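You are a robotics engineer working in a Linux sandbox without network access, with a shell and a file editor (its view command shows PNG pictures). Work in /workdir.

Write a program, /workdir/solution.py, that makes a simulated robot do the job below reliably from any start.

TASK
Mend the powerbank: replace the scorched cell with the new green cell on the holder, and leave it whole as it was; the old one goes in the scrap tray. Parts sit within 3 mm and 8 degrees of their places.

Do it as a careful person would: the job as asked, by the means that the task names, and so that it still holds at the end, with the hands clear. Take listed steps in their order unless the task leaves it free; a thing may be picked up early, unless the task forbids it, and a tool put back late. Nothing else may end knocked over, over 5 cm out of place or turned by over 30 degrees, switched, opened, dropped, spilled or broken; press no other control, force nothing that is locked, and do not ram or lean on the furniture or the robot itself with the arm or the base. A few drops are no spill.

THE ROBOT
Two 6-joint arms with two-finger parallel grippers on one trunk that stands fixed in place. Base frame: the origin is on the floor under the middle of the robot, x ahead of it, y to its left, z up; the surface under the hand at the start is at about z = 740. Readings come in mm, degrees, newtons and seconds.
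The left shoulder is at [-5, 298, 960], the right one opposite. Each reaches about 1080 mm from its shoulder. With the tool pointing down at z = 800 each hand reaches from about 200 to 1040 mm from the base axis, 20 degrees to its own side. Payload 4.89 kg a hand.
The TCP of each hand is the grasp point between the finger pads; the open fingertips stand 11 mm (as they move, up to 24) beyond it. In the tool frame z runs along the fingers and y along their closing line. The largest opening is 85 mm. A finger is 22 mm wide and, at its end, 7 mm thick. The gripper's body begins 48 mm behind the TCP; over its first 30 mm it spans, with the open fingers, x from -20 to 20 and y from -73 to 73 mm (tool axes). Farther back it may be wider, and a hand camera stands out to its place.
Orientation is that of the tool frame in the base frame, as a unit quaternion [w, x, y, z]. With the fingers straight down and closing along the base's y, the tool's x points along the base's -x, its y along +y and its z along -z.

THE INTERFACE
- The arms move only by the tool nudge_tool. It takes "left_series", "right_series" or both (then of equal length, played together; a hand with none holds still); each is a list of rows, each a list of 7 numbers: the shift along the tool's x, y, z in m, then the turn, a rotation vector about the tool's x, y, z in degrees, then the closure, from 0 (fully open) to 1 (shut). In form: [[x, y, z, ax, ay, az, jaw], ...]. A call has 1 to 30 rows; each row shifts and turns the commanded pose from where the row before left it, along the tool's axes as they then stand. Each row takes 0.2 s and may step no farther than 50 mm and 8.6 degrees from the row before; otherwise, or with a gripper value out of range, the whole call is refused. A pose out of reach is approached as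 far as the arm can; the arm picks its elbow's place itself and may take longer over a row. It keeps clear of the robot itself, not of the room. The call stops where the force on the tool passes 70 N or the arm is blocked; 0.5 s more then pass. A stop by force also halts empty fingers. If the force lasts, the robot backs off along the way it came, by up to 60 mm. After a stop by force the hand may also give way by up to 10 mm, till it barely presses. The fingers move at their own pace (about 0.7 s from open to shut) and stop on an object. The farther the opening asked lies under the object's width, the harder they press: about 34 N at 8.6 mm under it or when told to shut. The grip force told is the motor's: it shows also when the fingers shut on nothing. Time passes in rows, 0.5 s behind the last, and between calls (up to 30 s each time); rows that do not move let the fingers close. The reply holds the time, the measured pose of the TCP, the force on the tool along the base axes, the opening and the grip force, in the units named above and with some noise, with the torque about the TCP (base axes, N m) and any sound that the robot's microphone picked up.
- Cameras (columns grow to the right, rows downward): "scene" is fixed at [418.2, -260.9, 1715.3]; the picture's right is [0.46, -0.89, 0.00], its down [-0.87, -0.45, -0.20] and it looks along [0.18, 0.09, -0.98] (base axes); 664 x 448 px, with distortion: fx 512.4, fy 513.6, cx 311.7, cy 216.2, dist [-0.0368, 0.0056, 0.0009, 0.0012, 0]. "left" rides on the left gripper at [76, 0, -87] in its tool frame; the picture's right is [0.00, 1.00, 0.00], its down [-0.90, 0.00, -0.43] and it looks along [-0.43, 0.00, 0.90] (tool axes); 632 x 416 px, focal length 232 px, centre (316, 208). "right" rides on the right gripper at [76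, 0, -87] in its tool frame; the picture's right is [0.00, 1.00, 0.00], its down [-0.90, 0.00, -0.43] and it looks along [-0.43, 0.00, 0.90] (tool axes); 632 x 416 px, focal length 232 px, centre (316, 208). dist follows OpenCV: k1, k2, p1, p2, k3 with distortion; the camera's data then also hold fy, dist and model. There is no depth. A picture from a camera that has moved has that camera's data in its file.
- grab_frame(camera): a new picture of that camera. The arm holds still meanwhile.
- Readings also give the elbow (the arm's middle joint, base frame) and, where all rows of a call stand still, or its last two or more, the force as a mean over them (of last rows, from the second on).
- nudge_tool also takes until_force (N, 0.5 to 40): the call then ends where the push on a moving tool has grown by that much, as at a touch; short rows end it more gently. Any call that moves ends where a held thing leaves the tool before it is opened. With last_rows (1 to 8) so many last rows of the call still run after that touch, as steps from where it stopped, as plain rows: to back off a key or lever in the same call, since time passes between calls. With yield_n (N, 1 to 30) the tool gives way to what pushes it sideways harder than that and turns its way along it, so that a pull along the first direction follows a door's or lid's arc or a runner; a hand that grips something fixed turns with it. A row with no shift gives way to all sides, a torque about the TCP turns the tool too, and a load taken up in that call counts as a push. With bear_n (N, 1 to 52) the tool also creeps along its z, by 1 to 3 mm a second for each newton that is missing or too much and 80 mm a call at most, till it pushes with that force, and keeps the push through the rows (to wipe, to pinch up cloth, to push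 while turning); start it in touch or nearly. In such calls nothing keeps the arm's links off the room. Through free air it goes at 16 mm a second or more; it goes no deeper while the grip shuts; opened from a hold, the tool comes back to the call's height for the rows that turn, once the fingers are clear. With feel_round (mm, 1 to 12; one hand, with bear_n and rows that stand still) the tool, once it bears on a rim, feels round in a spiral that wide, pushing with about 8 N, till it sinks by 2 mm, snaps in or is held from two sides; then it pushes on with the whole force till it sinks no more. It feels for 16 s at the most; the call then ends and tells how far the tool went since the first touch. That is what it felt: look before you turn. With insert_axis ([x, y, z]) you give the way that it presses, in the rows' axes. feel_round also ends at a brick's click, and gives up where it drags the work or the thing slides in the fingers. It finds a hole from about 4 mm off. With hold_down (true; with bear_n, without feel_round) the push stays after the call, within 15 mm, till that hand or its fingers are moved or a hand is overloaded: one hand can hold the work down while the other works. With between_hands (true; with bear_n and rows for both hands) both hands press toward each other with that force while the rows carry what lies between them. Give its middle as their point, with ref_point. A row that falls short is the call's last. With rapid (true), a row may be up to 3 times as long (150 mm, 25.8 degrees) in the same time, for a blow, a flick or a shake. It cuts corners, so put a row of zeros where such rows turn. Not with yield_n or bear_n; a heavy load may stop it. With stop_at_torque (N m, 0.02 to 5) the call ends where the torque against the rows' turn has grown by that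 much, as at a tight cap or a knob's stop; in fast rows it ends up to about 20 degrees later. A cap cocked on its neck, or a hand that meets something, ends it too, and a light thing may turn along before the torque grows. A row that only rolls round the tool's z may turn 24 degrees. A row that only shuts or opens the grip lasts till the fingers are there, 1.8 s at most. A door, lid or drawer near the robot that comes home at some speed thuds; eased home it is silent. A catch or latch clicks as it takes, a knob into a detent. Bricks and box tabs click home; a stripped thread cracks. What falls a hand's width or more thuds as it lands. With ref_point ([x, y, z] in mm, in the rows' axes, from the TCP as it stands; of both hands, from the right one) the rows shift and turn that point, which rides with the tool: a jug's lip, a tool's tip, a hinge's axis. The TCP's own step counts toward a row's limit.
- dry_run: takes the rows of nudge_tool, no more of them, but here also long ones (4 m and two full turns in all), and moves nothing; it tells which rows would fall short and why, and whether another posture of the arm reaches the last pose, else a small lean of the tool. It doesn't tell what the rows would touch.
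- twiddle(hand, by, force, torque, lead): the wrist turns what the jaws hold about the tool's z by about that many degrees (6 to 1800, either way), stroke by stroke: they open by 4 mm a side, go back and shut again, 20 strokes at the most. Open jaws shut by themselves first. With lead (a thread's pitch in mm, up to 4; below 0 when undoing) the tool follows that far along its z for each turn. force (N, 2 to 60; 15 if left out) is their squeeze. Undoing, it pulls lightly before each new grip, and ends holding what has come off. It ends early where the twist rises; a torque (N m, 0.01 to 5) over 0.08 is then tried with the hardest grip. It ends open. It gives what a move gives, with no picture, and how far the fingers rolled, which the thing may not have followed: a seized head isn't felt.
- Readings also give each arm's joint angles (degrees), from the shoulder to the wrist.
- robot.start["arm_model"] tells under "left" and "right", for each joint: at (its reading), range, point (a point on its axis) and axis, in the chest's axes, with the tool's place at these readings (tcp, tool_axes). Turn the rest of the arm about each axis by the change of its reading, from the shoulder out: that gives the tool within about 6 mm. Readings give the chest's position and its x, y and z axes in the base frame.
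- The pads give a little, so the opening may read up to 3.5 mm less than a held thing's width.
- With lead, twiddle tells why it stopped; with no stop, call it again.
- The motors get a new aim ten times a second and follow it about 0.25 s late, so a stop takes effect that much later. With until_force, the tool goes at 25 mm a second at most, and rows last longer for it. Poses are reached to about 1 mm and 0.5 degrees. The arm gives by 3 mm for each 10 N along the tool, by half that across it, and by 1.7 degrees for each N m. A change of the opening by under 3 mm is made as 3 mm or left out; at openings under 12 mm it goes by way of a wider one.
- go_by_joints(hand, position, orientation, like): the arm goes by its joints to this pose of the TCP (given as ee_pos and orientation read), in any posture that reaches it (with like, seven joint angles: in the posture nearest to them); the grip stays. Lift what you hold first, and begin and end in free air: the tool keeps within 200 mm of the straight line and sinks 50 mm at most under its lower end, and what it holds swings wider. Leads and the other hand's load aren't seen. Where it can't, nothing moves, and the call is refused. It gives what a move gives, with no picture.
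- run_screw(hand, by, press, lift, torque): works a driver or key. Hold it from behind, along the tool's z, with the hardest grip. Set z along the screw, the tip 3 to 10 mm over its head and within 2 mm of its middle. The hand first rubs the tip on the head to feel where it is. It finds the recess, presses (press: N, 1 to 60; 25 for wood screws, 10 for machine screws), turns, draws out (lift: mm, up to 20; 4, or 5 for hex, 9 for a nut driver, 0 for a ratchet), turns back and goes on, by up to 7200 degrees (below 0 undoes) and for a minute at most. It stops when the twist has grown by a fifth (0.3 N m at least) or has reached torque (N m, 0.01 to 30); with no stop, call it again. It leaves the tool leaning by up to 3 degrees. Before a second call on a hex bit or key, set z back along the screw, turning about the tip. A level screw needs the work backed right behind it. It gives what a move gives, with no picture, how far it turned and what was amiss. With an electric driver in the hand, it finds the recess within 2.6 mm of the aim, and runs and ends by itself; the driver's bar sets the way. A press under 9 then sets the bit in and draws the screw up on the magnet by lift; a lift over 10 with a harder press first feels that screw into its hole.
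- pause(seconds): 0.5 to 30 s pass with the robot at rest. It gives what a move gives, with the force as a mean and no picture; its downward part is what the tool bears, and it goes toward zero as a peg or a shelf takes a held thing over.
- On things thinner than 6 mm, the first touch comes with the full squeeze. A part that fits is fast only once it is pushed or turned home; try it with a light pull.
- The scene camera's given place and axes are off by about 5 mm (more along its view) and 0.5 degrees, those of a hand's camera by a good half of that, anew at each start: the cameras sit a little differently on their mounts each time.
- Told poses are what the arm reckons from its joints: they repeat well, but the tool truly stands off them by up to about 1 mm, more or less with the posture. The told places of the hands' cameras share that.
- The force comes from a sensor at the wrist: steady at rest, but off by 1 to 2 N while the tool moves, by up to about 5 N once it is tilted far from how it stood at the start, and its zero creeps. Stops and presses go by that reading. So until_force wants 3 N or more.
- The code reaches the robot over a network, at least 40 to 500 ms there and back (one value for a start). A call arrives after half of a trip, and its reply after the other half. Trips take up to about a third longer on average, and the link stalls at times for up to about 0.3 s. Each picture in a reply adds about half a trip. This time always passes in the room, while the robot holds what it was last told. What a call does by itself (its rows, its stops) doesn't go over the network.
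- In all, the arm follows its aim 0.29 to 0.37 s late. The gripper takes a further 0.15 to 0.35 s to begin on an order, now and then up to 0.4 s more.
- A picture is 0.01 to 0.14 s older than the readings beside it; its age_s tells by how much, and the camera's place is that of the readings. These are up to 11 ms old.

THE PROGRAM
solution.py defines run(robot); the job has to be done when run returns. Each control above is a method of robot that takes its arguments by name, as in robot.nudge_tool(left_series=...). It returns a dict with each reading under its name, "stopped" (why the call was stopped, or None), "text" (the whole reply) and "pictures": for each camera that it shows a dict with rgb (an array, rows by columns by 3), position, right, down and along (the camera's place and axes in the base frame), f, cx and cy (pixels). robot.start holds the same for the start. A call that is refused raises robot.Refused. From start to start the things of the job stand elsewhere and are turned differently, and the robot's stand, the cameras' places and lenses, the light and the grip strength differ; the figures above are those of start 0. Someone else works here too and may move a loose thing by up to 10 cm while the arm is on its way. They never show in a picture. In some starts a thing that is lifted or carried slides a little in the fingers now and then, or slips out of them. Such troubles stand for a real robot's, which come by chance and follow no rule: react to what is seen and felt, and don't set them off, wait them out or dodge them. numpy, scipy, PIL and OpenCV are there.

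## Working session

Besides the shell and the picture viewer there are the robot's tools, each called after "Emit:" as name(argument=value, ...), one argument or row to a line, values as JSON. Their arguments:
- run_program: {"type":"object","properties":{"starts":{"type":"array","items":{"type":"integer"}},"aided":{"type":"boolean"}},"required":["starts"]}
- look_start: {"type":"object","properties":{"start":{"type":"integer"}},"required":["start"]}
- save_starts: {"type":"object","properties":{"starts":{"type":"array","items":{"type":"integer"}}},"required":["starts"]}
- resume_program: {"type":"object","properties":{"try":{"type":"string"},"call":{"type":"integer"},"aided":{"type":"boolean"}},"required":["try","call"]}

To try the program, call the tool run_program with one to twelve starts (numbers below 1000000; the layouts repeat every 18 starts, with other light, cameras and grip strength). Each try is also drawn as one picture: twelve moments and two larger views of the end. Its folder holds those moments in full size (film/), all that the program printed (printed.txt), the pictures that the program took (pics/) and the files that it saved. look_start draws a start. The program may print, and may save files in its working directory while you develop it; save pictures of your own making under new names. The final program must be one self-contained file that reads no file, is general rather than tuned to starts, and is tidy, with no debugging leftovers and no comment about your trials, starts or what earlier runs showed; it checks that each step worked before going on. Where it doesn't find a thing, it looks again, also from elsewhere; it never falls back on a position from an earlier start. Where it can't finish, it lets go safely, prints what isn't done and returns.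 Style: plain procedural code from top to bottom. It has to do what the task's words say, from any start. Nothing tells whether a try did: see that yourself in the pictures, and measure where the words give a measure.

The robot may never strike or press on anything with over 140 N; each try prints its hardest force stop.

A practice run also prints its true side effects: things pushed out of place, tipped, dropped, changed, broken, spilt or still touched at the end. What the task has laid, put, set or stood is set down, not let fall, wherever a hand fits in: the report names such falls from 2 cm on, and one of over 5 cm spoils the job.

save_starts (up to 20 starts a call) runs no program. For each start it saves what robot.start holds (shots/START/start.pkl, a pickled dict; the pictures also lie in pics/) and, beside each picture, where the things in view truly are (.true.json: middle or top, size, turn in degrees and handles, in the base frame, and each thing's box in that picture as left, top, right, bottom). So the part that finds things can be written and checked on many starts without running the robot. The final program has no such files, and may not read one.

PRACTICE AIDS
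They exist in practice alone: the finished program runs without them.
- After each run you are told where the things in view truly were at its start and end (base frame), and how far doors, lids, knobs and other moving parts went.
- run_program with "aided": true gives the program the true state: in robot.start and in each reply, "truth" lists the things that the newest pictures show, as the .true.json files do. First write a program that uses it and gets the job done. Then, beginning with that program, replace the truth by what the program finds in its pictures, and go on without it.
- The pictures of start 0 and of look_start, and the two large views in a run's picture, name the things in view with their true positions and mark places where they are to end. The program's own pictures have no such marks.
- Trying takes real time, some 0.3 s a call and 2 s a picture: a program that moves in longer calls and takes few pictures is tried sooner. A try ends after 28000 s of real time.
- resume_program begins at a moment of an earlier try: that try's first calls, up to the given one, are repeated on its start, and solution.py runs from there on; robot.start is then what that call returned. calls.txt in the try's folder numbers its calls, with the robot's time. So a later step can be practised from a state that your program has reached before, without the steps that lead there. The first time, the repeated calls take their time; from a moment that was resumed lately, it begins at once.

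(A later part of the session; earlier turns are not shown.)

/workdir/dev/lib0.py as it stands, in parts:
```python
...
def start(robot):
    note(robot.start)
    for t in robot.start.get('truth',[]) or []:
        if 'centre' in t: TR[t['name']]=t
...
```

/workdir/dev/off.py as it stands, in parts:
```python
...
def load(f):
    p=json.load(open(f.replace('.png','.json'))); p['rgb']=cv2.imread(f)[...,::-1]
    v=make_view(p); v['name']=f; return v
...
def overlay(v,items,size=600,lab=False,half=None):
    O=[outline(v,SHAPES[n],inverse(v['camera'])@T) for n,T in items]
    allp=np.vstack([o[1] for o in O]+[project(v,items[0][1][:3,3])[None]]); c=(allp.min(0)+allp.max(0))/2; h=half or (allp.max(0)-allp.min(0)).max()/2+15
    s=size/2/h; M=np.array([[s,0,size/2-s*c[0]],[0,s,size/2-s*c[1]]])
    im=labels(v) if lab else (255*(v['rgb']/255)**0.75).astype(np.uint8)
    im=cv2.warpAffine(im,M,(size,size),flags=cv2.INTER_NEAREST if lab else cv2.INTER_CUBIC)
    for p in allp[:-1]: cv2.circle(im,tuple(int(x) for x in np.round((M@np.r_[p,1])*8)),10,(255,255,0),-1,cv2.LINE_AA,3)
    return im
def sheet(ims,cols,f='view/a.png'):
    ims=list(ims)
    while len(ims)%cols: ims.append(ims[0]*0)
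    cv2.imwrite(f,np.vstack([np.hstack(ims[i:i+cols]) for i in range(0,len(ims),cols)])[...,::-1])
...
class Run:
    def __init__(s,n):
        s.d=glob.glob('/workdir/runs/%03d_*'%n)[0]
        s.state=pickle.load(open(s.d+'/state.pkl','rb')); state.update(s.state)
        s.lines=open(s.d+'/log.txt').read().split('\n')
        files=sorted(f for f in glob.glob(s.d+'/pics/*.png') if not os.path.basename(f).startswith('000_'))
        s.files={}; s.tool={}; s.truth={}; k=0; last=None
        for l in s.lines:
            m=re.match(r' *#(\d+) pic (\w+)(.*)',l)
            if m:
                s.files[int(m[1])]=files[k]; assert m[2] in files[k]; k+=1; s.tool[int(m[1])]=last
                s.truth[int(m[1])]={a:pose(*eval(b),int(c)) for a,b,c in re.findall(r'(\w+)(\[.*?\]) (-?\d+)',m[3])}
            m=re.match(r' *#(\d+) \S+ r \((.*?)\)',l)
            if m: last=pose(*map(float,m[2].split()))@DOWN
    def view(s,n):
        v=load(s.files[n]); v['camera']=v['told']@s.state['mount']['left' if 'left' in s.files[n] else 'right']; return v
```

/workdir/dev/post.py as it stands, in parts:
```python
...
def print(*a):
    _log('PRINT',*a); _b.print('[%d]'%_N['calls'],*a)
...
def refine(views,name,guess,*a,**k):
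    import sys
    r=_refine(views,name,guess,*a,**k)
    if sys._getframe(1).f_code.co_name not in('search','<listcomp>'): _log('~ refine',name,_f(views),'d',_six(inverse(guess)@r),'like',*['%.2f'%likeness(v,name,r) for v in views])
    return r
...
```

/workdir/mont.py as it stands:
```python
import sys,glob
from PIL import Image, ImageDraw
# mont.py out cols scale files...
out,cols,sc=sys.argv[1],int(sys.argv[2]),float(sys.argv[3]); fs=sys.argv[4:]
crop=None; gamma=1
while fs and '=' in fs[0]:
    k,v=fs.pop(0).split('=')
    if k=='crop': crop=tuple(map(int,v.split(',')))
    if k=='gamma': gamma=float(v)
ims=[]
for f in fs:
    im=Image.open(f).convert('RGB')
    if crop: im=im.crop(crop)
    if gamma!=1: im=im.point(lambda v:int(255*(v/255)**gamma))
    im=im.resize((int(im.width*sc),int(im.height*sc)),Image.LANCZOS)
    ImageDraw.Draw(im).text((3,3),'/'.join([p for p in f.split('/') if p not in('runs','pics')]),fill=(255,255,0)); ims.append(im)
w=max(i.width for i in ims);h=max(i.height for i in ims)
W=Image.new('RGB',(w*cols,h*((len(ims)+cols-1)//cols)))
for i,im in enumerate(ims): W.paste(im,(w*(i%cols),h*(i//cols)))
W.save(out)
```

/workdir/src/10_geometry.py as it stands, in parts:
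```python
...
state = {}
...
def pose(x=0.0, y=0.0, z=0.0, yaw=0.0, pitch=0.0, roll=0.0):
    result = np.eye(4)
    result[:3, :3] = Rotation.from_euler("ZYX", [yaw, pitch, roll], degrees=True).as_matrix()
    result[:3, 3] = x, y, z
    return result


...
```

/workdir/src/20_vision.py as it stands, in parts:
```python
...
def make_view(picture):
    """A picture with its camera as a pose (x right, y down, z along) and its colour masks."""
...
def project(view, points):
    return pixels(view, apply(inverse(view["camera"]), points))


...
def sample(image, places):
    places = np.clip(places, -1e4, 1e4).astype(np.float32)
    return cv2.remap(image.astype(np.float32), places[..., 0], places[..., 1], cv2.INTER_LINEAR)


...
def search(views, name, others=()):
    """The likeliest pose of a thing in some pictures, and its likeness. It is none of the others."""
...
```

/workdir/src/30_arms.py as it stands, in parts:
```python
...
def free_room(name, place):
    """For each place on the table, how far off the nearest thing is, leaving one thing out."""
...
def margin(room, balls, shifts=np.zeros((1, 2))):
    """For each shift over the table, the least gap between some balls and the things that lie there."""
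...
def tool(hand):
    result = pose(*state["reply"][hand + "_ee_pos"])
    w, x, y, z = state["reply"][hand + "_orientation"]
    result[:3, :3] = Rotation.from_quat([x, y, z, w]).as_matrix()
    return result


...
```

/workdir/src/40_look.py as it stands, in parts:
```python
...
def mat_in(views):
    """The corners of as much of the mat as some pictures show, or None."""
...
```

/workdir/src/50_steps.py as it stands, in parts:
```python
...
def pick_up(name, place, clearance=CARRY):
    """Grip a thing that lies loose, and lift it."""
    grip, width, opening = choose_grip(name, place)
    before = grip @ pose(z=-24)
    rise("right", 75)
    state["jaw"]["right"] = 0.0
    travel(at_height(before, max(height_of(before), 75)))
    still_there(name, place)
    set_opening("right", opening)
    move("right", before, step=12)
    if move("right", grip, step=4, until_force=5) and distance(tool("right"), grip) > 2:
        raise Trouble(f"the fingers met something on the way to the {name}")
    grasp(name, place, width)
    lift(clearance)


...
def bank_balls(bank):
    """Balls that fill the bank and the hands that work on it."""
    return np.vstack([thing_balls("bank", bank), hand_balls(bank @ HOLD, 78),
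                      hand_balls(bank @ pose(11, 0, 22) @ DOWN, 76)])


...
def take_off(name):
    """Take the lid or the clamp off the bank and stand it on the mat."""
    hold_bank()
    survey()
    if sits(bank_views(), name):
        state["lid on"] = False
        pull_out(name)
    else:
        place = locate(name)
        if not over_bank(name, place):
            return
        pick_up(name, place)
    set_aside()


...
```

View /workdir/view/a.png

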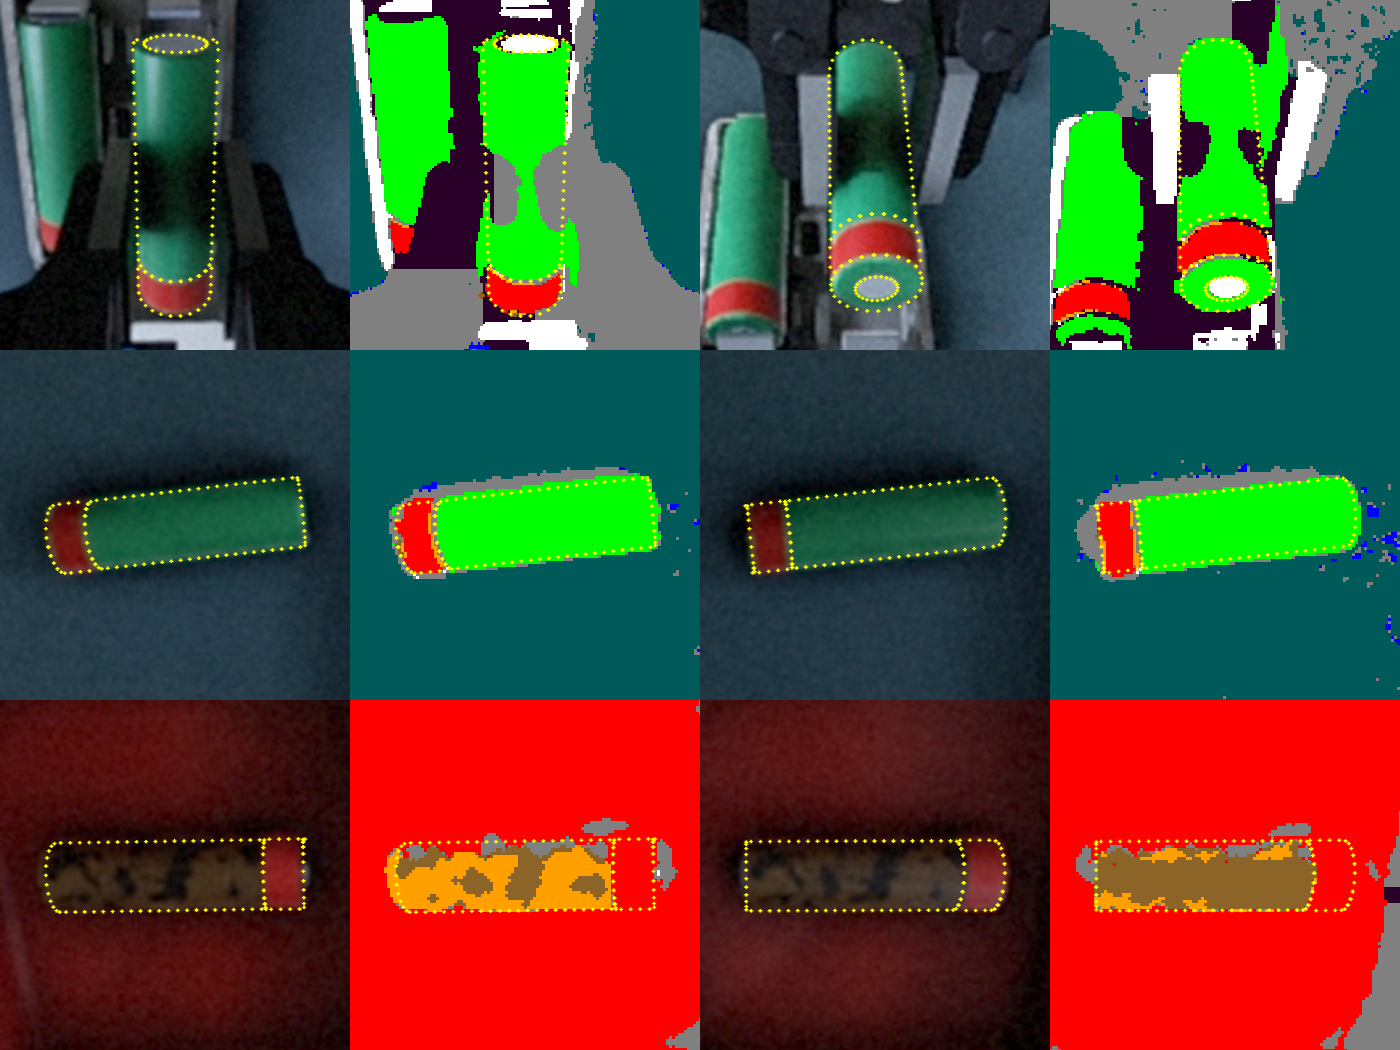

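Emit:
run_program(
  starts=[1,2,3,4,5,6],
  aided=true,
)

```text
start 1: the program ran to its end; ended at 367 s after 222 calls; force stops 0; side effects: none; picture: runs/011_start1/film.png
truly, at the start (base frame, mm): powerbank middle [697.0, -29.0, 755.0], turned -77.0 degrees; green cell middle [630.0, -196.0, 749.0], turned 11.0 degrees; powerbank lid middle [700.0, -46.0, 758.0], turned -77.0 degrees; scrap tray top [807.0, -206.0, 743.0], turned 129.0 degrees; holder middle [638.0, -381.0, 747.0], turned -78.0 degrees; brown mailer right inner wall middle [665.0, 241.0, 741.0], turned to 0.0 degrees (shut 90.0, open 0.0); black charger box middle [655.0, 140.0, 753.0], turned -96.0 degrees; brown mailer right wall top middle [665.0, 275.0, 741.0], turned to 0.0 degrees (shut 90.0, open 0.0); brown mailer right outer wall middle [665.0, 310.0, 741.0], turned to -0.0 degrees (shut 90.0, open 0.0); brown mailer right front ear middle [576.0, 319.0, 741.0], turned to -0.0 degrees (shut 90.0, open 0.0); brown mailer right back ear middle [754.0, 319.0, 741.0], turned to -0.0 degrees (shut 90.0, open 0.0); orange cable box middle [775.0, 140.0, 749.0], turned -96.0 degrees; brown mailer middle [665.0, 440.0, 741.0], turned -90.0 degrees; brown mailer front wall middle [575.0, 440.0, 741.0], turned to 0.0 degrees (shut 90.0, open 0.0); brown mailer right lid wing middle [845.0, 330.0, 741.0], turned to 0.0 degrees (shut 90.0, open 0.0); brown mailer back wall middle [756.0, 440.0, 741.0], turned to -0.0 degrees (shut 90.0, open 0.0)
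truly, at the end (base frame, mm): powerbank middle [696.0, -30.0, 755.0], turned -50.0 degrees; green cell middle [717.0, -35.0, 751.0], turned -50.0 degrees; green cell middle [695.0, -249.0, 749.0], turned -50.0 degrees; cell clamp middle [844.0, -82.0, 752.0], turned 130.0 degrees; powerbank lid middle [597.0, -96.0, 752.0], turned -50.0 degrees; scorched cell middle [825.0, -222.0, 753.0], turned -51.0 degrees; scrap tray top [807.0, -206.0, 743.0], turned 129.0 degrees; scrap tray middle [807.0, -206.0, 754.0], turned -51.0 degrees; holder middle [638.0, -381.0, 747.0], turned -78.0 degrees; brown mailer right front ear middle [576.0, 319.0, 741.0], turned to -0.0 degrees (shut 90.0, open 0.0); black charger box middle [655.0, 140.0, 753.0], turned -96.0 degrees; brown mailer right inner wall middle [665.0, 241.0, 741.0], turned to 0.0 degrees (shut 90.0, open 0.0); brown mailer right wall top middle [665.0, 275.0, 741.0], turned to 0.0 degrees (shut 90.0, open 0.0); brown mailer right outer wall middle [665.0, 310.0, 741.0], turned to -0.0 degrees (shut 90.0, open 0.0); brown mailer front wall middle [575.0, 440.0, 741.0], turned to 0.0 degrees (shut 90.0, open 0.0); brown mailer middle [665.0, 440.0, 741.0], turned -90.0 degrees
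truly, parts that move: brown mailer right inner wall turns from 90 (shut) to 0 (open) degrees: 0 at the start, 0 to 0 on the way, 0 at the end; brown mailer right wall top turns from 90 (shut) to 0 (open) degrees: 0 at the start, 0 to 0 on the way, 0 at the end; brown mailer right outer wall turns from 90 (shut) to 0 (open) degrees: -0 at the start, -0 to -0 on the way, -0 at the end; brown mailer right front ear turns from 90 (shut) to 0 (open) degrees: -0 at the start, -0 to -0 on the way, -0 at the end; brown mailer right back ear turns from 90 (shut) to 0 (open) degrees: -0 at the start, -0 to -0 on the way, -0 at the end; brown mailer front wall turns from 90 (shut) to 0 (open) degrees: 0 at the start, 0 to 0 on the way, 0 at the end; brown mailer right lid wing turns from 90 (shut) to 0 (open) degrees: 0 at the start, 0 to 0 on the way, 0 at the end; brown mailer back wall turns from 90 (shut) to 0 (open) degrees: -0 at the start, -0 to -0 on the way, -0 at the end
[157] Trying again: the new cell has turned in the fingers.
[162] Trying again: something is in the way under the new cell.
[167] Trying again: something is in the way under the new cell.
[172] Trying again: something is in the way under the new cell.
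[177] Trying again: something is in the way under the new cell.
[204] Trying again: the new cell has turned in the fingers.
[209] Stopped: something is in the way under the new cell. Not done: put in the new cell; check the other cell; press the clamp home; press the lid home; leave the powerbank where it lay.

start 2: the program ran to its end; ended at 210 s after 147 calls; force stops 0; side effects: none; picture: runs/011_start2/film.png
truly, at the start (base frame, mm): powerbank middle [734.0, -213.0, 755.0], turned -75.0 degrees; green cell middle [652.0, -273.0, 749.0], turned 91.0 degrees; powerbank lid middle [738.0, -229.0, 758.0], turned -75.0 degrees; scrap tray top [732.0, -429.0, 743.0], turned 91.0 degrees; black charger box middle [605.0, 90.0, 753.0], turned -96.0 degrees; orange cable box middle [725.0, 90.0, 749.0], turned -96.0 degrees; brown mailer right inner wall middle [615.0, 191.0, 741.0], turned to 0.0 degrees (shut 90.0, open 0.0); holder middle [551.0, -386.0, 747.0], turned -97.0 degrees; brown mailer right wall top middle [615.0, 225.0, 741.0], turned to 0.0 degrees (shut 90.0, open 0.0); brown mailer right outer wall middle [615.0, 260.0, 741.0], turned to -0.0 degrees (shut 90.0, open 0.0); brown mailer right front ear middle [526.0, 269.0, 741.0], turned to -0.0 degrees (shut 90.0, open 0.0); brown mailer right back ear middle [704.0, 269.0, 741.0], turned to -0.0 degrees (shut 90.0, open 0.0); scrap tray middle [732.0, -429.0, 754.0], turned -89.0 degrees; brown mailer right lid wing middle [795.0, 280.0, 741.0], turned to 0.0 degrees (shut 90.0, open 0.0)
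truly, at the end (base frame, mm): powerbank middle [733.0, -214.0, 755.0], turned -75.0 degrees; green cell middle [751.0, -226.0, 751.0], turned -75.0 degrees; green cell middle [652.0, -273.0, 749.0], turned 91.0 degrees; cell clamp middle [780.0, -311.0, 752.0], turned -75.0 degrees; powerbank lid middle [575.0, -190.0, 752.0], turned -75.0 degrees; scorched cell middle [619.0, -493.0, 749.0], turned -75.0 degrees; scrap tray top [732.0, -429.0, 743.0], turned 91.0 degrees; scrap tray middle [732.0, -429.0, 754.0], turned -89.0 degrees; holder middle [551.0, -386.0, 747.0], turned -97.0 degrees; brown mailer right wall top middle [615.0, 225.0, 741.0], turned to 0.0 degrees (shut 90.0, open 0.0); brown mailer right outer wall middle [615.0, 260.0, 741.0], turned to -0.0 degrees (shut 90.0, open 0.0); brown mailer right inner wall middle [615.0, 191.0, 741.0], turned to 0.0 degrees (shut 90.0, open 0.0); black charger box middle [605.0, 90.0, 753.0], turned -96.0 degrees; brown mailer middle [615.0, 390.0, 741.0], turned -90.0 degrees; powerbank leaflet middle [932.0, -340.0, 873.0], turned -90.0 degrees; brown mailer right back ear middle [704.0, 269.0, 741.0], turned to -0.0 degrees (shut 90.0, open 0.0)
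truly, parts that move: brown mailer right inner wall turns from 90 (shut) to 0 (open) degrees: 0 at the start, 0 to 0 on the way, 0 at the end; brown mailer right wall top turns from 90 (shut) to 0 (open) degrees: 0 at the start, 0 to 0 on the way, 0 at the end; brown mailer right outer wall turns from 90 (shut) to 0 (open) degrees: -0 at the start, -0 to -0 on the way, -0 at the end; brown mailer right front ear turns from 90 (shut) to 0 (open) degrees: -0 at the start, -0 to -0 on the way, -0 at the end; brown mailer right back ear turns from 90 (shut) to 0 (open) degrees: -0 at the start, -0 to -0 on the way, -0 at the end; brown mailer right lid wing turns from 90 (shut) to 0 (open) degrees: 0 at the start, 0 to 0 on the way, 0 at the end; brown mailer front wall turns from 90 (shut) to 0 (open) degrees: 0 at the start, 0 to 0 on the way, 0 at the end; brown mailer back wall turns from 90 (shut) to 0 (open) degrees: -0 at the start, -0 to -0 on the way, -0 at the end
[91] Trying again: something is in the way under the old cell.
[107] Trying again: the right arm was stopped in row 2 (right hand): the arm was blocked (forearm on something outside); the commanded pose is now the measured one.
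[114] Trying again: the right arm was stopped in row 2 (right hand): the arm was blocked (forearm on something outside); the commanded pose is now the measured one.
[121] Trying again: the right arm was stopped in row 2 (right hand): the arm was blocked (forearm on something outside); the commanded pose is now the measured one.
[128] Trying again: the right arm was stopped in row 2 (right hand): the arm was blocked (forearm on something outside); the commanded pose is now the measured one.
[135] Trying again: the right arm was stopped in row 2 (right hand): the arm was blocked (forearm on something outside); the commanded pose is now the measured one.
[142] Stopped: the right arm was stopped in row 2 (right hand): the arm was blocked (forearm on something outside); the commanded pose is now the measured one. Not done: lay the scorched cell in the scrap tray; put in the new cell; check the other cell; press the clamp home; press the lid home; leave the powerbank where it lay.

start 3: the program ran to its end; ended at 280 s after 164 calls; force stops 0; side effects: none; picture: runs/011_start3/film.png
truly, at the start (base frame, mm): powerbank middle [608.0, -210.0, 755.0], turned -91.0 degrees; green cell middle [509.0, -304.0, 749.0], turned -107.0 degrees; powerbank lid middle [608.0, -227.0, 758.0], turned -91.0 degrees; scrap tray top [679.0, -388.0, 743.0], turned 86.0 degrees; orange cable box middle [675.0, 40.0, 749.0], turned -96.0 degrees; holder middle [501.0, -424.0, 747.0], turned -118.0 degrees; black charger box middle [555.0, 40.0, 753.0], turned -96.0 degrees; brown mailer right inner wall middle [565.0, 141.0, 741.0], turned to 0.0 degrees (shut 90.0, open 0.0); brown mailer right wall top middle [565.0, 175.0, 741.0], turned to 0.0 degrees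 (shut 90.0, open 0.0); scrap tray middle [679.0, -388.0, 754.0], turned -94.0 degrees; brown mailer right back ear middle [654.0, 219.0, 741.0], turned to -0.0 degrees (shut 90.0, open 0.0); brown mailer right outer wall middle [565.0, 210.0, 741.0], turned to -0.0 degrees (shut 90.0, open 0.0); brown mailer right lid wing middle [745.0, 230.0, 741.0], turned to 0.0 degrees (shut 90.0, open 0.0); brown mailer right front ear middle [476.0, 219.0, 741.0], turned to -0.0 degrees (shut 90.0, open 0.0); brown mailer back wall middle [656.0, 340.0, 741.0], turned to -0.0 degrees (shut 90.0, open 0.0); brown mailer middle [565.0, 340.0, 741.0], turned -90.0 degrees
truly, at the end (base frame, mm): powerbank middle [609.0, -210.0, 755.0], turned -91.0 degrees; green cell middle [623.0, -228.0, 751.0], turned -91.0 degrees; green cell middle [539.0, -211.0, 749.0], turned -91.0 degrees; cell clamp middle [500.0, -214.0, 751.0], turned -87.0 degrees; powerbank lid middle [729.0, -209.0, 752.0], turned -92.0 degrees; scorched cell middle [683.0, -413.0, 753.0], turned -93.0 degrees; scrap tray top [679.0, -389.0, 743.0], turned 86.0 degrees; brown mailer right front ear middle [476.0, 219.0, 741.0], turned to -0.0 degrees (shut 90.0, open 0.0); brown mailer right outer wall middle [565.0, 210.0, 741.0], turned to -0.0 degrees (shut 90.0, open 0.0); holder middle [501.0, -424.0, 747.0], turned -118.0 degrees; brown mailer right wall top middle [565.0, 175.0, 741.0], turned to 0.0 degrees (shut 90.0, open 0.0); brown mailer front wall middle [475.0, 340.0, 741.0], turned to 0.0 degrees (shut 90.0, open 0.0); black charger box middle [555.0, 40.0, 753.0], turned -96.0 degrees; brown mailer right inner wall middle [565.0, 141.0, 741.0], turned to 0.0 degrees (shut 90.0, open 0.0);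 brown mailer middle [565.0, 340.0, 741.0], turned -90.0 degrees; scrap tray middle [679.0, -389.0, 754.0], turned -94.0 degrees
truly, parts that move: brown mailer right inner wall turns from 90 (shut) to 0 (open) degrees: 0 at the start, 0 to 0 on the way, 0 at the end; brown mailer right wall top turns from 90 (shut) to 0 (open) degrees: 0 at the start, 0 to 0 on the way, 0 at the end; brown mailer right back ear turns from 90 (shut) to 0 (open) degrees: -0 at the start, -0 to -0 on the way, -0 at the end; brown mailer right outer wall turns from 90 (shut) to 0 (open) degrees: -0 at the start, -0 to -0 on the way, -0 at the end; brown mailer right lid wing turns from 90 (shut) to 0 (open) degrees: 0 at the start, 0 to 0 on the way, 0 at the end; brown mailer right front ear turns from 90 (shut) to 0 (open) degrees: -0 at the start, -0 to -0 on the way, -0 at the end; brown mailer back wall turns from 90 (shut) to 0 (open) degrees: -0 at the start, -0 to -0 on the way, -0 at the end; brown mailer front wall turns from 90 (shut) to 0 (open) degrees: 0 at the start, 0 to 0 on the way, 0 at the end
[121] Trying again: the new cell has turned in the fingers.
[126] Trying again: something is in the way under the new cell.
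[131] Trying again: something is in the way under the new cell.
[136] Trying again: something is in the way under the new cell.
[141] Trying again: something is in the way under the new cell.
[146] Trying again: something is in the way under the new cell.
[151] Stopped: something is in the way under the new cell. Not done: put in the new cell; check the other cell; press the clamp home; press the lid home; leave the powerbank where it lay.

start 4: the program ran to its end; ended at 192 s after 138 calls; force stops 0; side effects: none; picture: runs/011_start4/film.png
truly, at the start (base frame, mm): powerbank middle [788.0, -145.0, 755.0], turned -128.0 degrees; green cell middle [625.0, -452.0, 749.0], turned -79.0 degrees; powerbank lid middle [777.0, -158.0, 758.0], turned -128.0 degrees; scrap tray top [807.0, -380.0, 743.0], turned 104.0 degrees; black charger box middle [655.0, 140.0, 753.0], turned -96.0 degrees; holder middle [611.0, -277.0, 747.0], turned -85.0 degrees; brown mailer right inner wall middle [665.0, 241.0, 741.0], turned to 0.0 degrees (shut 90.0, open 0.0); orange cable box middle [775.0, 140.0, 749.0], turned -96.0 degrees; brown mailer right wall top middle [665.0, 275.0, 741.0], turned to 0.0 degrees (shut 90.0, open 0.0); brown mailer right front ear middle [576.0, 319.0, 741.0], turned to -0.0 degrees (shut 90.0, open 0.0); brown mailer right outer wall middle [665.0, 310.0, 741.0], turned to -0.0 degrees (shut 90.0, open 0.0); brown mailer right back ear middle [754.0, 319.0, 741.0], turned to -0.0 degrees (shut 90.0, open 0.0)
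truly, at the end (base frame, mm): powerbank middle [787.0, -144.0, 755.0], turned -105.0 degrees; green cell middle [796.0, -164.0, 751.0], turned -105.0 degrees; green cell middle [625.0, -452.0, 749.0], turned -79.0 degrees; cell clamp middle [777.0, -254.0, 752.0], turned -105.0 degrees; powerbank lid middle [681.0, -101.0, 752.0], turned -105.0 degrees; scorched cell middle [806.0, -405.0, 753.0], turned -75.0 degrees; scrap tray top [807.0, -380.0, 743.0], turned 104.0 degrees; scrap tray middle [807.0, -380.0, 754.0], turned -76.0 degrees; powerbank leaflet middle [1050.0, -260.0, 873.0], turned -97.0 degrees; brown mailer right front ear middle [576.0, 319.0, 741.0], turned to -0.0 degrees (shut 90.0, open 0.0); holder middle [611.0, -277.0, 747.0], turned -85.0 degrees; black charger box middle [655.0, 140.0, 753.0], turned -96.0 degrees; brown mailer right inner wall middle [665.0, 241.0, 741.0], turned to 0.0 degrees (shut 90.0, open 0.0); brown mailer right wall top middle [665.0, 275.0, 741.0], turned to 0.0 degrees (shut 90.0, open 0.0); brown mailer right outer wall middle [665.0, 310.0, 741.0], turned to -0.0 degrees (shut 90.0, open 0.0); brown mailer right back ear middle [754.0, 319.0, 741.0], turned to -0.0 degrees (shut 90.0, open 0.0)
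truly, parts that move: brown mailer right inner wall turns from 90 (shut) to 0 (open) degrees: 0 at the start, 0 to 0 on the way, 0 at the end; brown mailer right wall top turns from 90 (shut) to 0 (open) degrees: 0 at the start, 0 to 0 on the way, 0 at the end; brown mailer right front ear turns from 90 (shut) to 0 (open) degrees: -0 at the start, -0 to -0 on the way, -0 at the end; brown mailer right outer wall turns from 90 (shut) to 0 (open) degrees: -0 at the start, -0 to -0 on the way, -0 at the end; brown mailer right back ear turns from 90 (shut) to 0 (open) degrees: -0 at the start, -0 to -0 on the way, -0 at the end; brown mailer front wall turns from 90 (shut) to 0 (open) degrees: 0 at the start, 0 to 0 on the way, 0 at the end; brown mailer left front ear turns from 90 (shut) to 0 (open) degrees: -0 at the start, -0 to -0 on the way, -0 at the end; brown mailer back wall turns from 90 (shut) to 0 (open) degrees: -0 at the start, -0 to -0 on the way, -0 at the end
[115] Trying again: the right arm was stopped in row 2 (right hand): the arm was blocked (forearm on something outside); the commanded pose is now the measured one.
[118] Trying again: the right arm was stopped in row 2 (right hand): the arm was blocked (forearm on something outside); the commanded pose is now the measured one.
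[121] Trying again: the right arm was stopped in row 2 (right hand): the arm was blocked (forearm on something outside); the commanded pose is now the measured one.
[124] Trying again: the right arm was stopped in row 2 (right hand): the arm was blocked (forearm on something outside); the commanded pose is now the measured one.
[127] Trying again: the right arm was stopped in row 2 (right hand): the arm was blocked (forearm on something outside); the commanded pose is now the measured one.
[130] Trying again: the right arm was stopped in row 2 (right hand): the arm was blocked (forearm on something outside); the commanded pose is now the measured one.
[133] Stopped: the right arm was stopped in row 2 (right hand): the arm was blocked (forearm on something outside); the commanded pose is now the measured one. Not done: lay the scorched cell in the scrap tray; put in the new cell; check the other cell; press the clamp home; press the lid home; leave the powerbank where it lay.

start 5: the program ran to its end; ended at 266 s after 178 calls; force stops 0; side effects: none; picture: runs/011_start5/film.png
truly, at the start (base frame, mm): powerbank middle [536.0, -155.0, 755.0], turned -76.0 degrees; green cell middle [455.0, -339.0, 749.0], turned -91.0 degrees; powerbank lid middle [540.0, -172.0, 758.0], turned -76.0 degrees; scrap tray top [716.0, -111.0, 743.0], turned -43.0 degrees; black charger box middle [555.0, 140.0, 753.0], turned -96.0 degrees; orange cable box middle [675.0, 140.0, 749.0], turned -96.0 degrees; scrap tray middle [716.0, -111.0, 754.0], turned 137.0 degrees; brown mailer right inner wall middle [565.0, 241.0, 741.0], turned to 0.0 degrees (shut 90.0, open 0.0); holder middle [641.0, -371.0, 747.0], turned -60.0 degrees; brown mailer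 right wall top middle [565.0, 275.0, 741.0], turned to 0.0 degrees (shut 90.0, open 0.0); brown mailer right outer wall middle [565.0, 310.0, 741.0], turned to -0.0 degrees (shut 90.0, open 0.0); brown mailer right front ear middle [476.0, 319.0, 741.0], turned to -0.0 degrees (shut 90.0, open 0.0); brown mailer right back ear middle [654.0, 319.0, 741.0], turned to -0.0 degrees (shut 90.0, open 0.0)
truly, at the end (base frame, mm): powerbank middle [535.0, -156.0, 755.0], turned -76.0 degrees; green cell middle [552.0, -169.0, 751.0], turned -76.0 degrees; green cell middle [489.0, -279.0, 749.0], turned -75.0 degrees; cell clamp middle [533.0, -273.0, 751.0], turned -77.0 degrees; powerbank lid middle [649.0, -235.0, 752.0], turned -76.0 degrees; scorched cell middle [714.0, -114.0, 753.0], turned -43.0 degrees; scrap tray top [716.0, -111.0, 743.0], turned -43.0 degrees; holder middle [641.0, -371.0, 747.0], turned -60.0 degrees; brown mailer right inner wall middle [565.0, 241.0, 741.0], turned to 0.0 degrees (shut 90.0, open 0.0); black charger box middle [555.0, 140.0, 753.0], turned -96.0 degrees; scrap tray middle [716.0, -111.0, 754.0], turned 137.0 degrees
truly, parts that move: brown mailer right inner wall turns from 90 (shut) to 0 (open) degrees: 0 at the start, 0 to 0 on the way, 0 at the end; brown mailer right wall top turns from 90 (shut) to 0 (open) degrees: 0 at the start, 0 to 0 on the way, 0 at the end; brown mailer right outer wall turns from 90 (shut) to 0 (open) degrees: -0 at the start, -0 to -0 on the way, -0 at the end; brown mailer right front ear turns from 90 (shut) to 0 (open) degrees: -0 at the start, -0 to -0 on the way, -0 at the end; brown mailer right back ear turns from 90 (shut) to 0 (open) degrees: -0 at the start, -0 to -0 on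 the way, -0 at the end; brown mailer front wall turns from 90 (shut) to 0 (open) degrees: 0 at the start, 0 to 0 on the way, 0 at the end; brown mailer back wall turns from 90 (shut) to 0 (open) degrees: -0 at the start, -0 to -0 on the way, -0 at the end; brown mailer right lid wing turns from 90 (shut) to 0 (open) degrees: 0 at the start, 0 to 0 on the way, 0 at the end
[119] Trying again: the new cell has turned in the fingers.
[124] Trying again: something is in the way under the new cell.
[129] Trying again: something is in the way under the new cell.
[134] Trying again: something is in the way under the new cell.
[152] Trying again: the fingers met something on the way to the new cell.
[162] Trying again: the fingers met something on the way to the new cell.
[172] Stopped: the fingers met something on the way to the new cell. Not done: put in the new cell; check the other cell; press the clamp home; press the lid home; leave the powerbank where it lay.

start 6: the program ran to its end; ended at 192 s after 132 calls; force stops 0; side effects: none; picture: runs/011_start6/film.png
truly, at the start (base frame, mm): powerbank middle [774.0, -103.0, 755.0], turned -71.0 degrees; green cell middle [635.0, -294.0, 749.0], turned 102.0 degrees; powerbank lid middle [779.0, -119.0, 758.0], turned -71.0 degrees; scrap tray top [843.0, -276.0, 743.0], turned 13.0 degrees; black charger box middle [705.0, 140.0, 753.0], turned -96.0 degrees; holder middle [803.0, -429.0, 747.0], turned -86.0 degrees; brown mailer right inner wall middle [715.0, 241.0, 741.0], turned to 0.0 degrees (shut 90.0, open 0.0); orange cable box middle [825.0, 140.0, 749.0], turned -96.0 degrees; brown mailer right wall top middle [715.0, 275.0, 741.0], turned to 0.0 degrees (shut 90.0,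 open 0.0); brown mailer right front ear middle [626.0, 319.0, 741.0], turned to -0.0 degrees (shut 90.0, open 0.0); scrap tray middle [843.0, -276.0, 754.0], turned -167.0 degrees; brown mailer right outer wall middle [715.0, 310.0, 741.0], turned to -0.0 degrees (shut 90.0, open 0.0); brown mailer right back ear middle [804.0, 319.0, 741.0], turned to -0.0 degrees (shut 90.0, open 0.0)
truly, at the end (base frame, mm): powerbank middle [775.0, -103.0, 755.0], turned -72.0 degrees; green cell middle [793.0, -115.0, 751.0], turned -72.0 degrees; green cell middle [635.0, -294.0, 749.0], turned 102.0 degrees; cell clamp middle [898.0, -49.0, 751.0], turned -69.0 degrees; powerbank lid middle [668.0, -143.0, 752.0], turned -72.0 degrees; scorched cell middle [816.0, -104.0, 749.0], turned -72.0 degrees; scrap tray top [843.0, -277.0, 743.0], turned 13.0 degrees; powerbank leaflet middle [1052.0, -179.0, 873.0], turned -89.0 degrees; scrap tray middle [843.0, -277.0, 754.0], turned -167.0 degrees; orange cable box middle [825.0, 140.0, 749.0], turned -96.0 degrees; brown mailer right front ear middle [626.0, 319.0, 741.0], turned to -0.0 degrees (shut 90.0, open 0.0); black charger box middle [705.0, 140.0, 753.0], turned -96.0 degrees; brown mailer right inner wall middle [715.0, 241.0, 741.0], turned to 0.0 degrees (shut 90.0, open 0.0); brown mailer right wall top middle [715.0, 275.0, 741.0], turned to 0.0 degrees (shut 90.0, open 0.0); brown mailer right outer wall middle [715.0, 310.0, 741.0], turned to -0.0 degrees (shut 90.0, open 0.0); brown mailer front wall middle [625.0, 440.0, 741.0], turned to 0.0 degrees (shut 90.0, open 0.0)
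truly, parts that move: brown mailer right inner wall turns from 90 (shut) to 0 (open) degrees: 0 at the start, 0 to 0 on the way, 0 at the end; brown mailer right wall top turns from 90 (shut) to 0 (open) degrees: 0 at the start, 0 to 0 on the way, 0 at the end; brown mailer right front ear turns from 90 (shut) to 0 (open) degrees: -0 at the start, -0 to -0 on the way, -0 at the end; brown mailer right outer wall turns from 90 (shut) to 0 (open) degrees: -0 at the start, -0 to -0 on the way, -0 at the end; brown mailer right back ear turns from 90 (shut) to 0 (open) degrees: -0 at the start, -0 to -0 on the way, -0 at the end; brown mailer front wall turns from 90 (shut) to 0 (open) degrees: 0 at the start, 0 to 0 on the way, 0 at the end; brown mailer left front ear turns from 90 (shut) to 0 (open) degrees: -0 at the start, -0 to -0 on the way, -0 at the end; brown mailer right lid wing turns from 90 (shut) to 0 (open) degrees: 0 at the start, 0 to 0 on the way, 0 at the end
[91] Trying again: something is in the way under the old cell.
[95] Trying again: something is in the way under the old cell.
[100] Trying again: something is in the way under the old cell.
[105] Trying again: something is in the way under the old cell.
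[110] Trying again: something is in the way under the old cell.
[115] Trying again: something is in the way under the old cell.
[120] Stopped: something is in the way under the old cell. Not done: lay the scorched cell in the scrap tray; put in the new cell; check the other cell; press the clamp home; press the lid home; leave the powerbank where it lay.
```

```bash
cd /workdir && cat > lg.sh <<'EOF'
#!/bin/sh
# lg.sh run start [from] [to] [truthname]
f=/workdir/runs/$(printf %03d $1)_start$2/log.txt
awk -v a=${3:-0} -v b=${4:-99999} '{ if (match($0,/^ *#[0-9]+/)) { s=substr($0,RSTART,RLENGTH); gsub(/[ #]/,"",s); n=s+0 } if (n>=a && n<=b) print }' $f | python3 -c "
import sys,re
k='$5'
for l in sys.stdin:
    l=l.strip()
    m=re.match(r'(#\d+ pic \w+)(.*)',l)
    if m:
        if not k: continue
        l=m[1]+''.join(x for x in m[2].split(';') if re.search(k,x))
    if l.startswith(('state','> hold_bank','= locate','> in_hand','> sits','> still','= choose_grip')): continue
    l=re.sub(r'\] \[\(.*?\)\] ->','] ->',l); l=re.sub(r'cell \[\(.*?\)\] ->','cell ->',l); l=re.sub(r'stopped in row \d+ \(\w+ hand\): ','',l).replace('-0.0','0').replace('.0 ',' ').replace(', ',' ')
    print(re.sub(r'^(#\d+) [\d.]+',r'\1',l)[:200])
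"
EOF
sed -i "s/if sys._getframe(1).f_code.co_name not in('search','<listcomp>')/if sys._getframe(1).f_code.co_name not in('search','<listcomp>') and not (sys._getframe(1).f_code.co_name=='in_hand' and 'places' in sys._getframe(1).f_locals)/" dev/post.py
./lg.sh 11 3 110 126 greence | grep -v '^~' ; echo; ./lg.sh 11 2 83 92 scor; ./lg.sh 11 2 104 107;  ./lg.sh 11 4 113 115; echo; ./lg.sh 11 6 87 91 scor
```

```text
#110 r (509.3 -301.5 814.8 -107 -0.3 -0.2) F [0.2 -0.3 0.8] w 27.2 0.1
#111 r (509 -301.9 792.8 -106.6 -0.1 0.2) F [0.3 0.1 0.5] w 27.2 0.0
#112 r (509.7 -301.8 768.8 -106.6 -0.1 0.2) F [-0.5 -0.4 -0.1] w 27.2 0.1
#113 r (509.7 -301.8 768.8 -106.6 -0.1 0.2) F [-0.4 -0.6 0.0] w 17.9 44.1
#114 r (509.4 -301.7 778.7 -106.6 -0.1 0.2) F [-0.4 -0.1 -0.3] w 17.9 44.0
#115 r (508.8 -302.1 807.9 -106.6 -0.1 0.2) F [-0.9 0.3 -0.5] w 17.9 43.9
#116 r (591.9 -226.1 807.9 -91.2 0.2 5.0) F [0.0 0.0 0.5] w 17.9 43.8
#117 pic right greence[623 -228 751] -91 8 greence[594 -228 788] -91 5
#118 pic left greence[623 -228 751] -91 8 greence[594 -228 788] -91 5
= in_hand -> (1.1 -0.4 19 -0.1 -0.7 175.0)
#119 r (590 -225.1 791.8 -91.2 -0.7 10.2) F [-1.0 -0.3 1.1] w 17.9 43.7
#120 pic right greence[623 -228 751] -91 8 greence[594 -227 772] -91 11
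#121 pic left greence[623 -228 751] -91 8 greence[594 -227 772] -91 11
= in_hand -> (1.4 -0.4 18.9 -0.1 0.1 169.8)
PRINT Trying again: the new cell has turned in the fingers.
> empty_hand
#122 r (590.1 -225.3 802.5 -91.2 -0.7 10.2) F [0.3 -0.2 -0.4] w 17.9 43.9
#123 r (590.3 -225.3 808.5 -91.2 -0.7 10.2) F [0.1 -1.0 -0.1] w 17.9 44.1
> set_aside
= choose_spot new cell -> (512.4 -208.5 749 -91.2 0 0.0)
#124 r (508.5 -207.2 807.6 -91.2 0 10.1) F [0.8 -1.3 0.2] w 17.9 43.8
#125 pic right greence[623 -228 751] -91 9 greence[512 -209 788] -91 10
= in_hand -> (3.6 -0.8 18.9 0.6 -17.6 169.4)
> set_down (512.4 -208.5 749 -91.2 0 0.0)
#126 r (509.4 -202.6 790.6 -92.6 -8.1 10.5) F [0.2 0.0 0.1] w 17.9 44.2 TOUCH
PRINT Trying again: something is in the way under the new cell.
> empty_hand

#83 r (721.9 -234.8 772.7 -75.1 -0.1 5.0) F [0.6 0.0 1.1] w 21.1 0.2 TOUCH
#84 r (721.9 -234.8 772.9 -75.1 -0.1 5.0) F [0.3 0.8 1.6] w 18 43.8
#85 r (721.7 -235 782.3 -75.1 -0.1 5.0) F [0.8 0.4 -0.4] w 18 43.6
#86 r (721.7 -235 810 -75.1 -0.1 5.1) F [1.0 0.6 -0.4] w 18 43.7
#87 r (730.5 -429.3 810 -89.2 -0.2 0.1) F [0.5 0.0 -0.4] w 18 44.1
#88 pic right scorche[731 -428 788] -89 0
= search [v88] tray -> [(736.6 -457 739.9 0.7 0 0),0.52]
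#89 r (736.9 -456.6 810.2 -89.2 -0.2 0.1) F [1.6 0.6 -0.8] w 18 43.7
#90 pic right scorche[737 -456 789] -89 1
= search [v90] tray -> [(736.7 -458.3 740 0.7 0 0.0),0.38]
> set_down (736.6 -457 752 -89.3 0 0)
#91 r (737.2 -457.1 798.4 -89.2 -0.3 0.2) F [1.1 0.5 1.0] w 18 43.5 TOUCH
PRINT Trying again: something is in the way under the old cell.
> empty_hand
#92 r (736.4 -456.9 808.1 -89.2 -0.2 0.1) F [1.0 0.6 -0.4] w 18 44.5
= search [v102,v104] tray [] -> [(731.2 -429.4 739.8 90.6 -0.1 -0.1),0.92]
> locate old cell
#105 r (629.7 -458.5 844.8 179.9 0.2 0.3) F [0.8 0.1 1.5] w 85.2 0.0
#107 r (630.2 -499.4 844.7 -179.8 0 0.1) F [0.7 0.0 0.0] w 85.2 0 the right forearm leant on something up to 34 N stops so far: 1 the arm was blocked (forearm on something outside); the commanded pose
PRINT Trying again: the right arm was the arm was blocked (forearm on something outside); the commanded pose is now the measured one.
> empty_hand
> locate tray
#113 r (835 -374.4 845.9 -179.7 -0.1 0) F [0.3 0.5 0.2] w 85.2 0.1
#115 r (834.8 -434.9 845.2 179.9 -0.1 0.0) F [-0.3 0.4 -0.2] w 85.2 0.2 the right forearm leant on something up to 32 N stops so far: 1 the arm was blocked (forearm on something outside); the commande
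PRINT Trying again: the right arm was the arm was blocked (forearm on something outside); the commanded pose is now the measured one.
> empty_hand
> locate tray

#87 r (842.1 -277.5 811 -77.2 -0.4 -0.1) F [-0.5 1.3 -1.2] w 18.1 44.0
#88 pic right scorche[842 -277 789] -77 2
= search [v88] tray -> [(848.4 -303.6 739.8 12.6 0 0),0.54]
#89 r (849.2 -303.3 810.1 -77.2 0.3 0.0) F [0.3 0.2 0.3] w 18.1 43.8
#90 pic right scorche[849 -303 789] -77 2
= search [v90] tray -> [(849.1 -306 739.5 -167.3 0 0.0),0.36]
> set_down (848.4 -303.6 752 -77.4 0 0)
#91 r (849.2 -303.4 798.5 -77.2 0.2 0.0) F [0.9 0.3 0.3] w 18.1 43.5 TOUCH
PRINT Trying again: something is in the way under the old cell.
> empty_hand
```

```bash
cd /workdir && ls runs/011_start4/film | tr '\n' ' '; f4=$(ls runs/011_start4/film/* | sed -n 11p); f2=$(ls runs/011_start2/film/* | sed -n 11p); python3 mont.py view/a.png 2 1 gamma=0.7 $f4 $f2 $(ls runs/011_start4/pics/*right.png | sed -n 2p) $(ls runs/011_start2/pics/*right.png | sed -n 2p); python3 -c "
import pickle
for s in (2,4): print(pickle.load(open(f'runs/011_start{s}/state.pkl','rb'))['mat'].tolist())
st=pickle.load(open('shots/4/start.pkl','rb')); print(st['arm_model']['right'])"
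```

```text
00_0s.png 01_12s.png 02_29s.png 03_43s.png 04_64s.png 05_76s.png 06_93s.png 07_105s.png 08_130s.png 09_145s.png 10_174s.png 11_192s.png [[490.0, -547.5], [830.0, -62.5]]
[[540.0, -497.5], [877.5, -7.5]]
{'at': [-8.63, -15.5, 0.0, 118.97, 103.54, 90.02, -8.69], 'range': [[-170.0, 170.0], [-95.0, 112.0], [0.0, 0.0], [2.0, 164.0], [-66.0, 273.0], [-170.0, 170.0], [-175.0, 175.0]], 'point': [[60.0, -420.0, 0.0], [80.7, -283.6, 0.0], [80.7, -283.6, 0.0], [-51.2, -396.0, 409.6], [325.7, -453.2, 318.2], [344.7, -327.7, 318.2], [443.7, -342.7, 218.3]], 'axis': [[0.0, 0.0, 1.0], [0.15, 0.9887, 0.0], [0.0, 0.0, 0.0], [0.15, 0.9887, 0.0], [-0.15, -0.9887, 0.0], [-0.9887, 0.15, -0.001], [0.001, -0.0005, -1.0]], 'slides': [False, False, False, False, False, False, False], 'tcp': [443.8, -342.8, 76.3], 'tool_axes': [[-1.0, -0.0011, -0.001], [-0.0011, 1.0, -0.0005], [0.001, -0.0005, -1.0]]}
```

View /workdir/view/a.png

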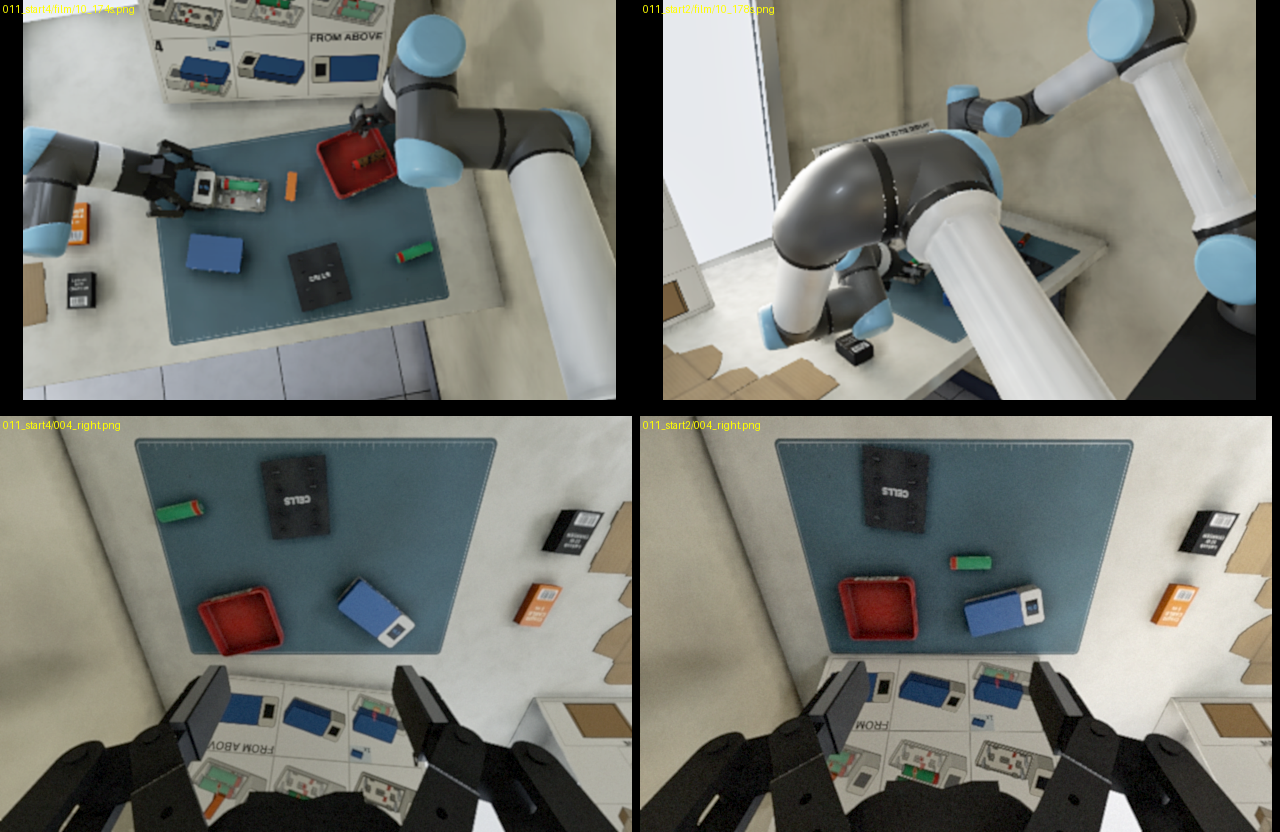

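```bash
cd /workdir && cat > t6.py <<'EOF'
exec(open('dev/off.py').read())
o=[]
for s in range(0,18):
    st=pickle.load(open(f'shots/{s}/start.pkl','rb'))
    V=[make_view(st['pictures'][h]) for h in('left','right')]
    low,high=mat_in(V); v=V[1]
    ys=np.arange(low[1]-250,low[1]-30,1.); xs=np.arange(low[0]+60,low[0]+200,3.)
    P=np.dstack([*np.meshgrid(xs,ys),np.full((len(ys),len(xs)),740)])
    pr=np.median(sample(v['rgb'].mean(2),project(v,P)),1); d=pr-ndimage.gaussian_filter1d(pr,12)
    o.append('%d: low %.0f wall %.0f sh%s'%(s,low[1],low[1]-ys[np.argmin(d)],[int(a) for a in st['arm_model']['right']['point'][0][:2]]))
print(' | '.join(o))
class R1(Run): pass
import glob as G
_g=G.glob; G.glob=lambda p:[x for x in _g(p) if 'start1' in x]
R=Run(11); state['survey']=R.view([n for n in sorted(R.files) if R.tool[n][2,3]>1000][1])
B=pose(697,-29,740,-77); room=free_room('bank',B); bb=bank_balls(B)
print([(b.round().tolist(),margin(room,b[None]).round()) for b in bb if b[2]-b[3]<771 and margin(room,b[None])<0])
v=state['survey']; sheet([overlay(v,[('bank',B)],400),overlay(v,[('bank',B)],400,lab=True)],2)
EOF
python3 t6.py; sed -i "s/def __init__(s,n):/def __init__(s,n,k='*'):/; s|'/workdir/runs/%03d_\*'%n|'/workdir/runs/%03d_start%s'%(n,k)|" dev/off.py
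```

```text
0: low -500 wall 102 sh[60, -420] | 1: low -492 wall 101 sh[60, -420] | 2: low -548 wall 103 sh[60, -420] | 3: low -598 wall 103 sh[60, -420] | 4: low -498 wall 102 sh[60, -420] | 5: low -492 wall 96 sh[60, -420] | 6: low -495 wall 100 sh[60, -420] | 7: low -495 wall 101 sh[60, -420] | 8: low -542 wall 103 sh[60, -420] | 9: low -495 wall 100 sh[60, -420] | 10: low -492 wall 101 sh[60, -420] | 11: low -502 wall 101 sh[60, -420] | 12: low -498 wall 97 sh[60, -420] | 13: low -500 wall 93 sh[60, -420] | 14: low -498 wall 104 sh[60, -420] | 15: low -495 wall 103 sh[60, -420] | 16: low -598 wall 98 sh[60, -420] | 17: low -490 wall 102 sh[60, -420]
[([661.0, 128.0, 785.0, 26.0], array([-22.]))]
```

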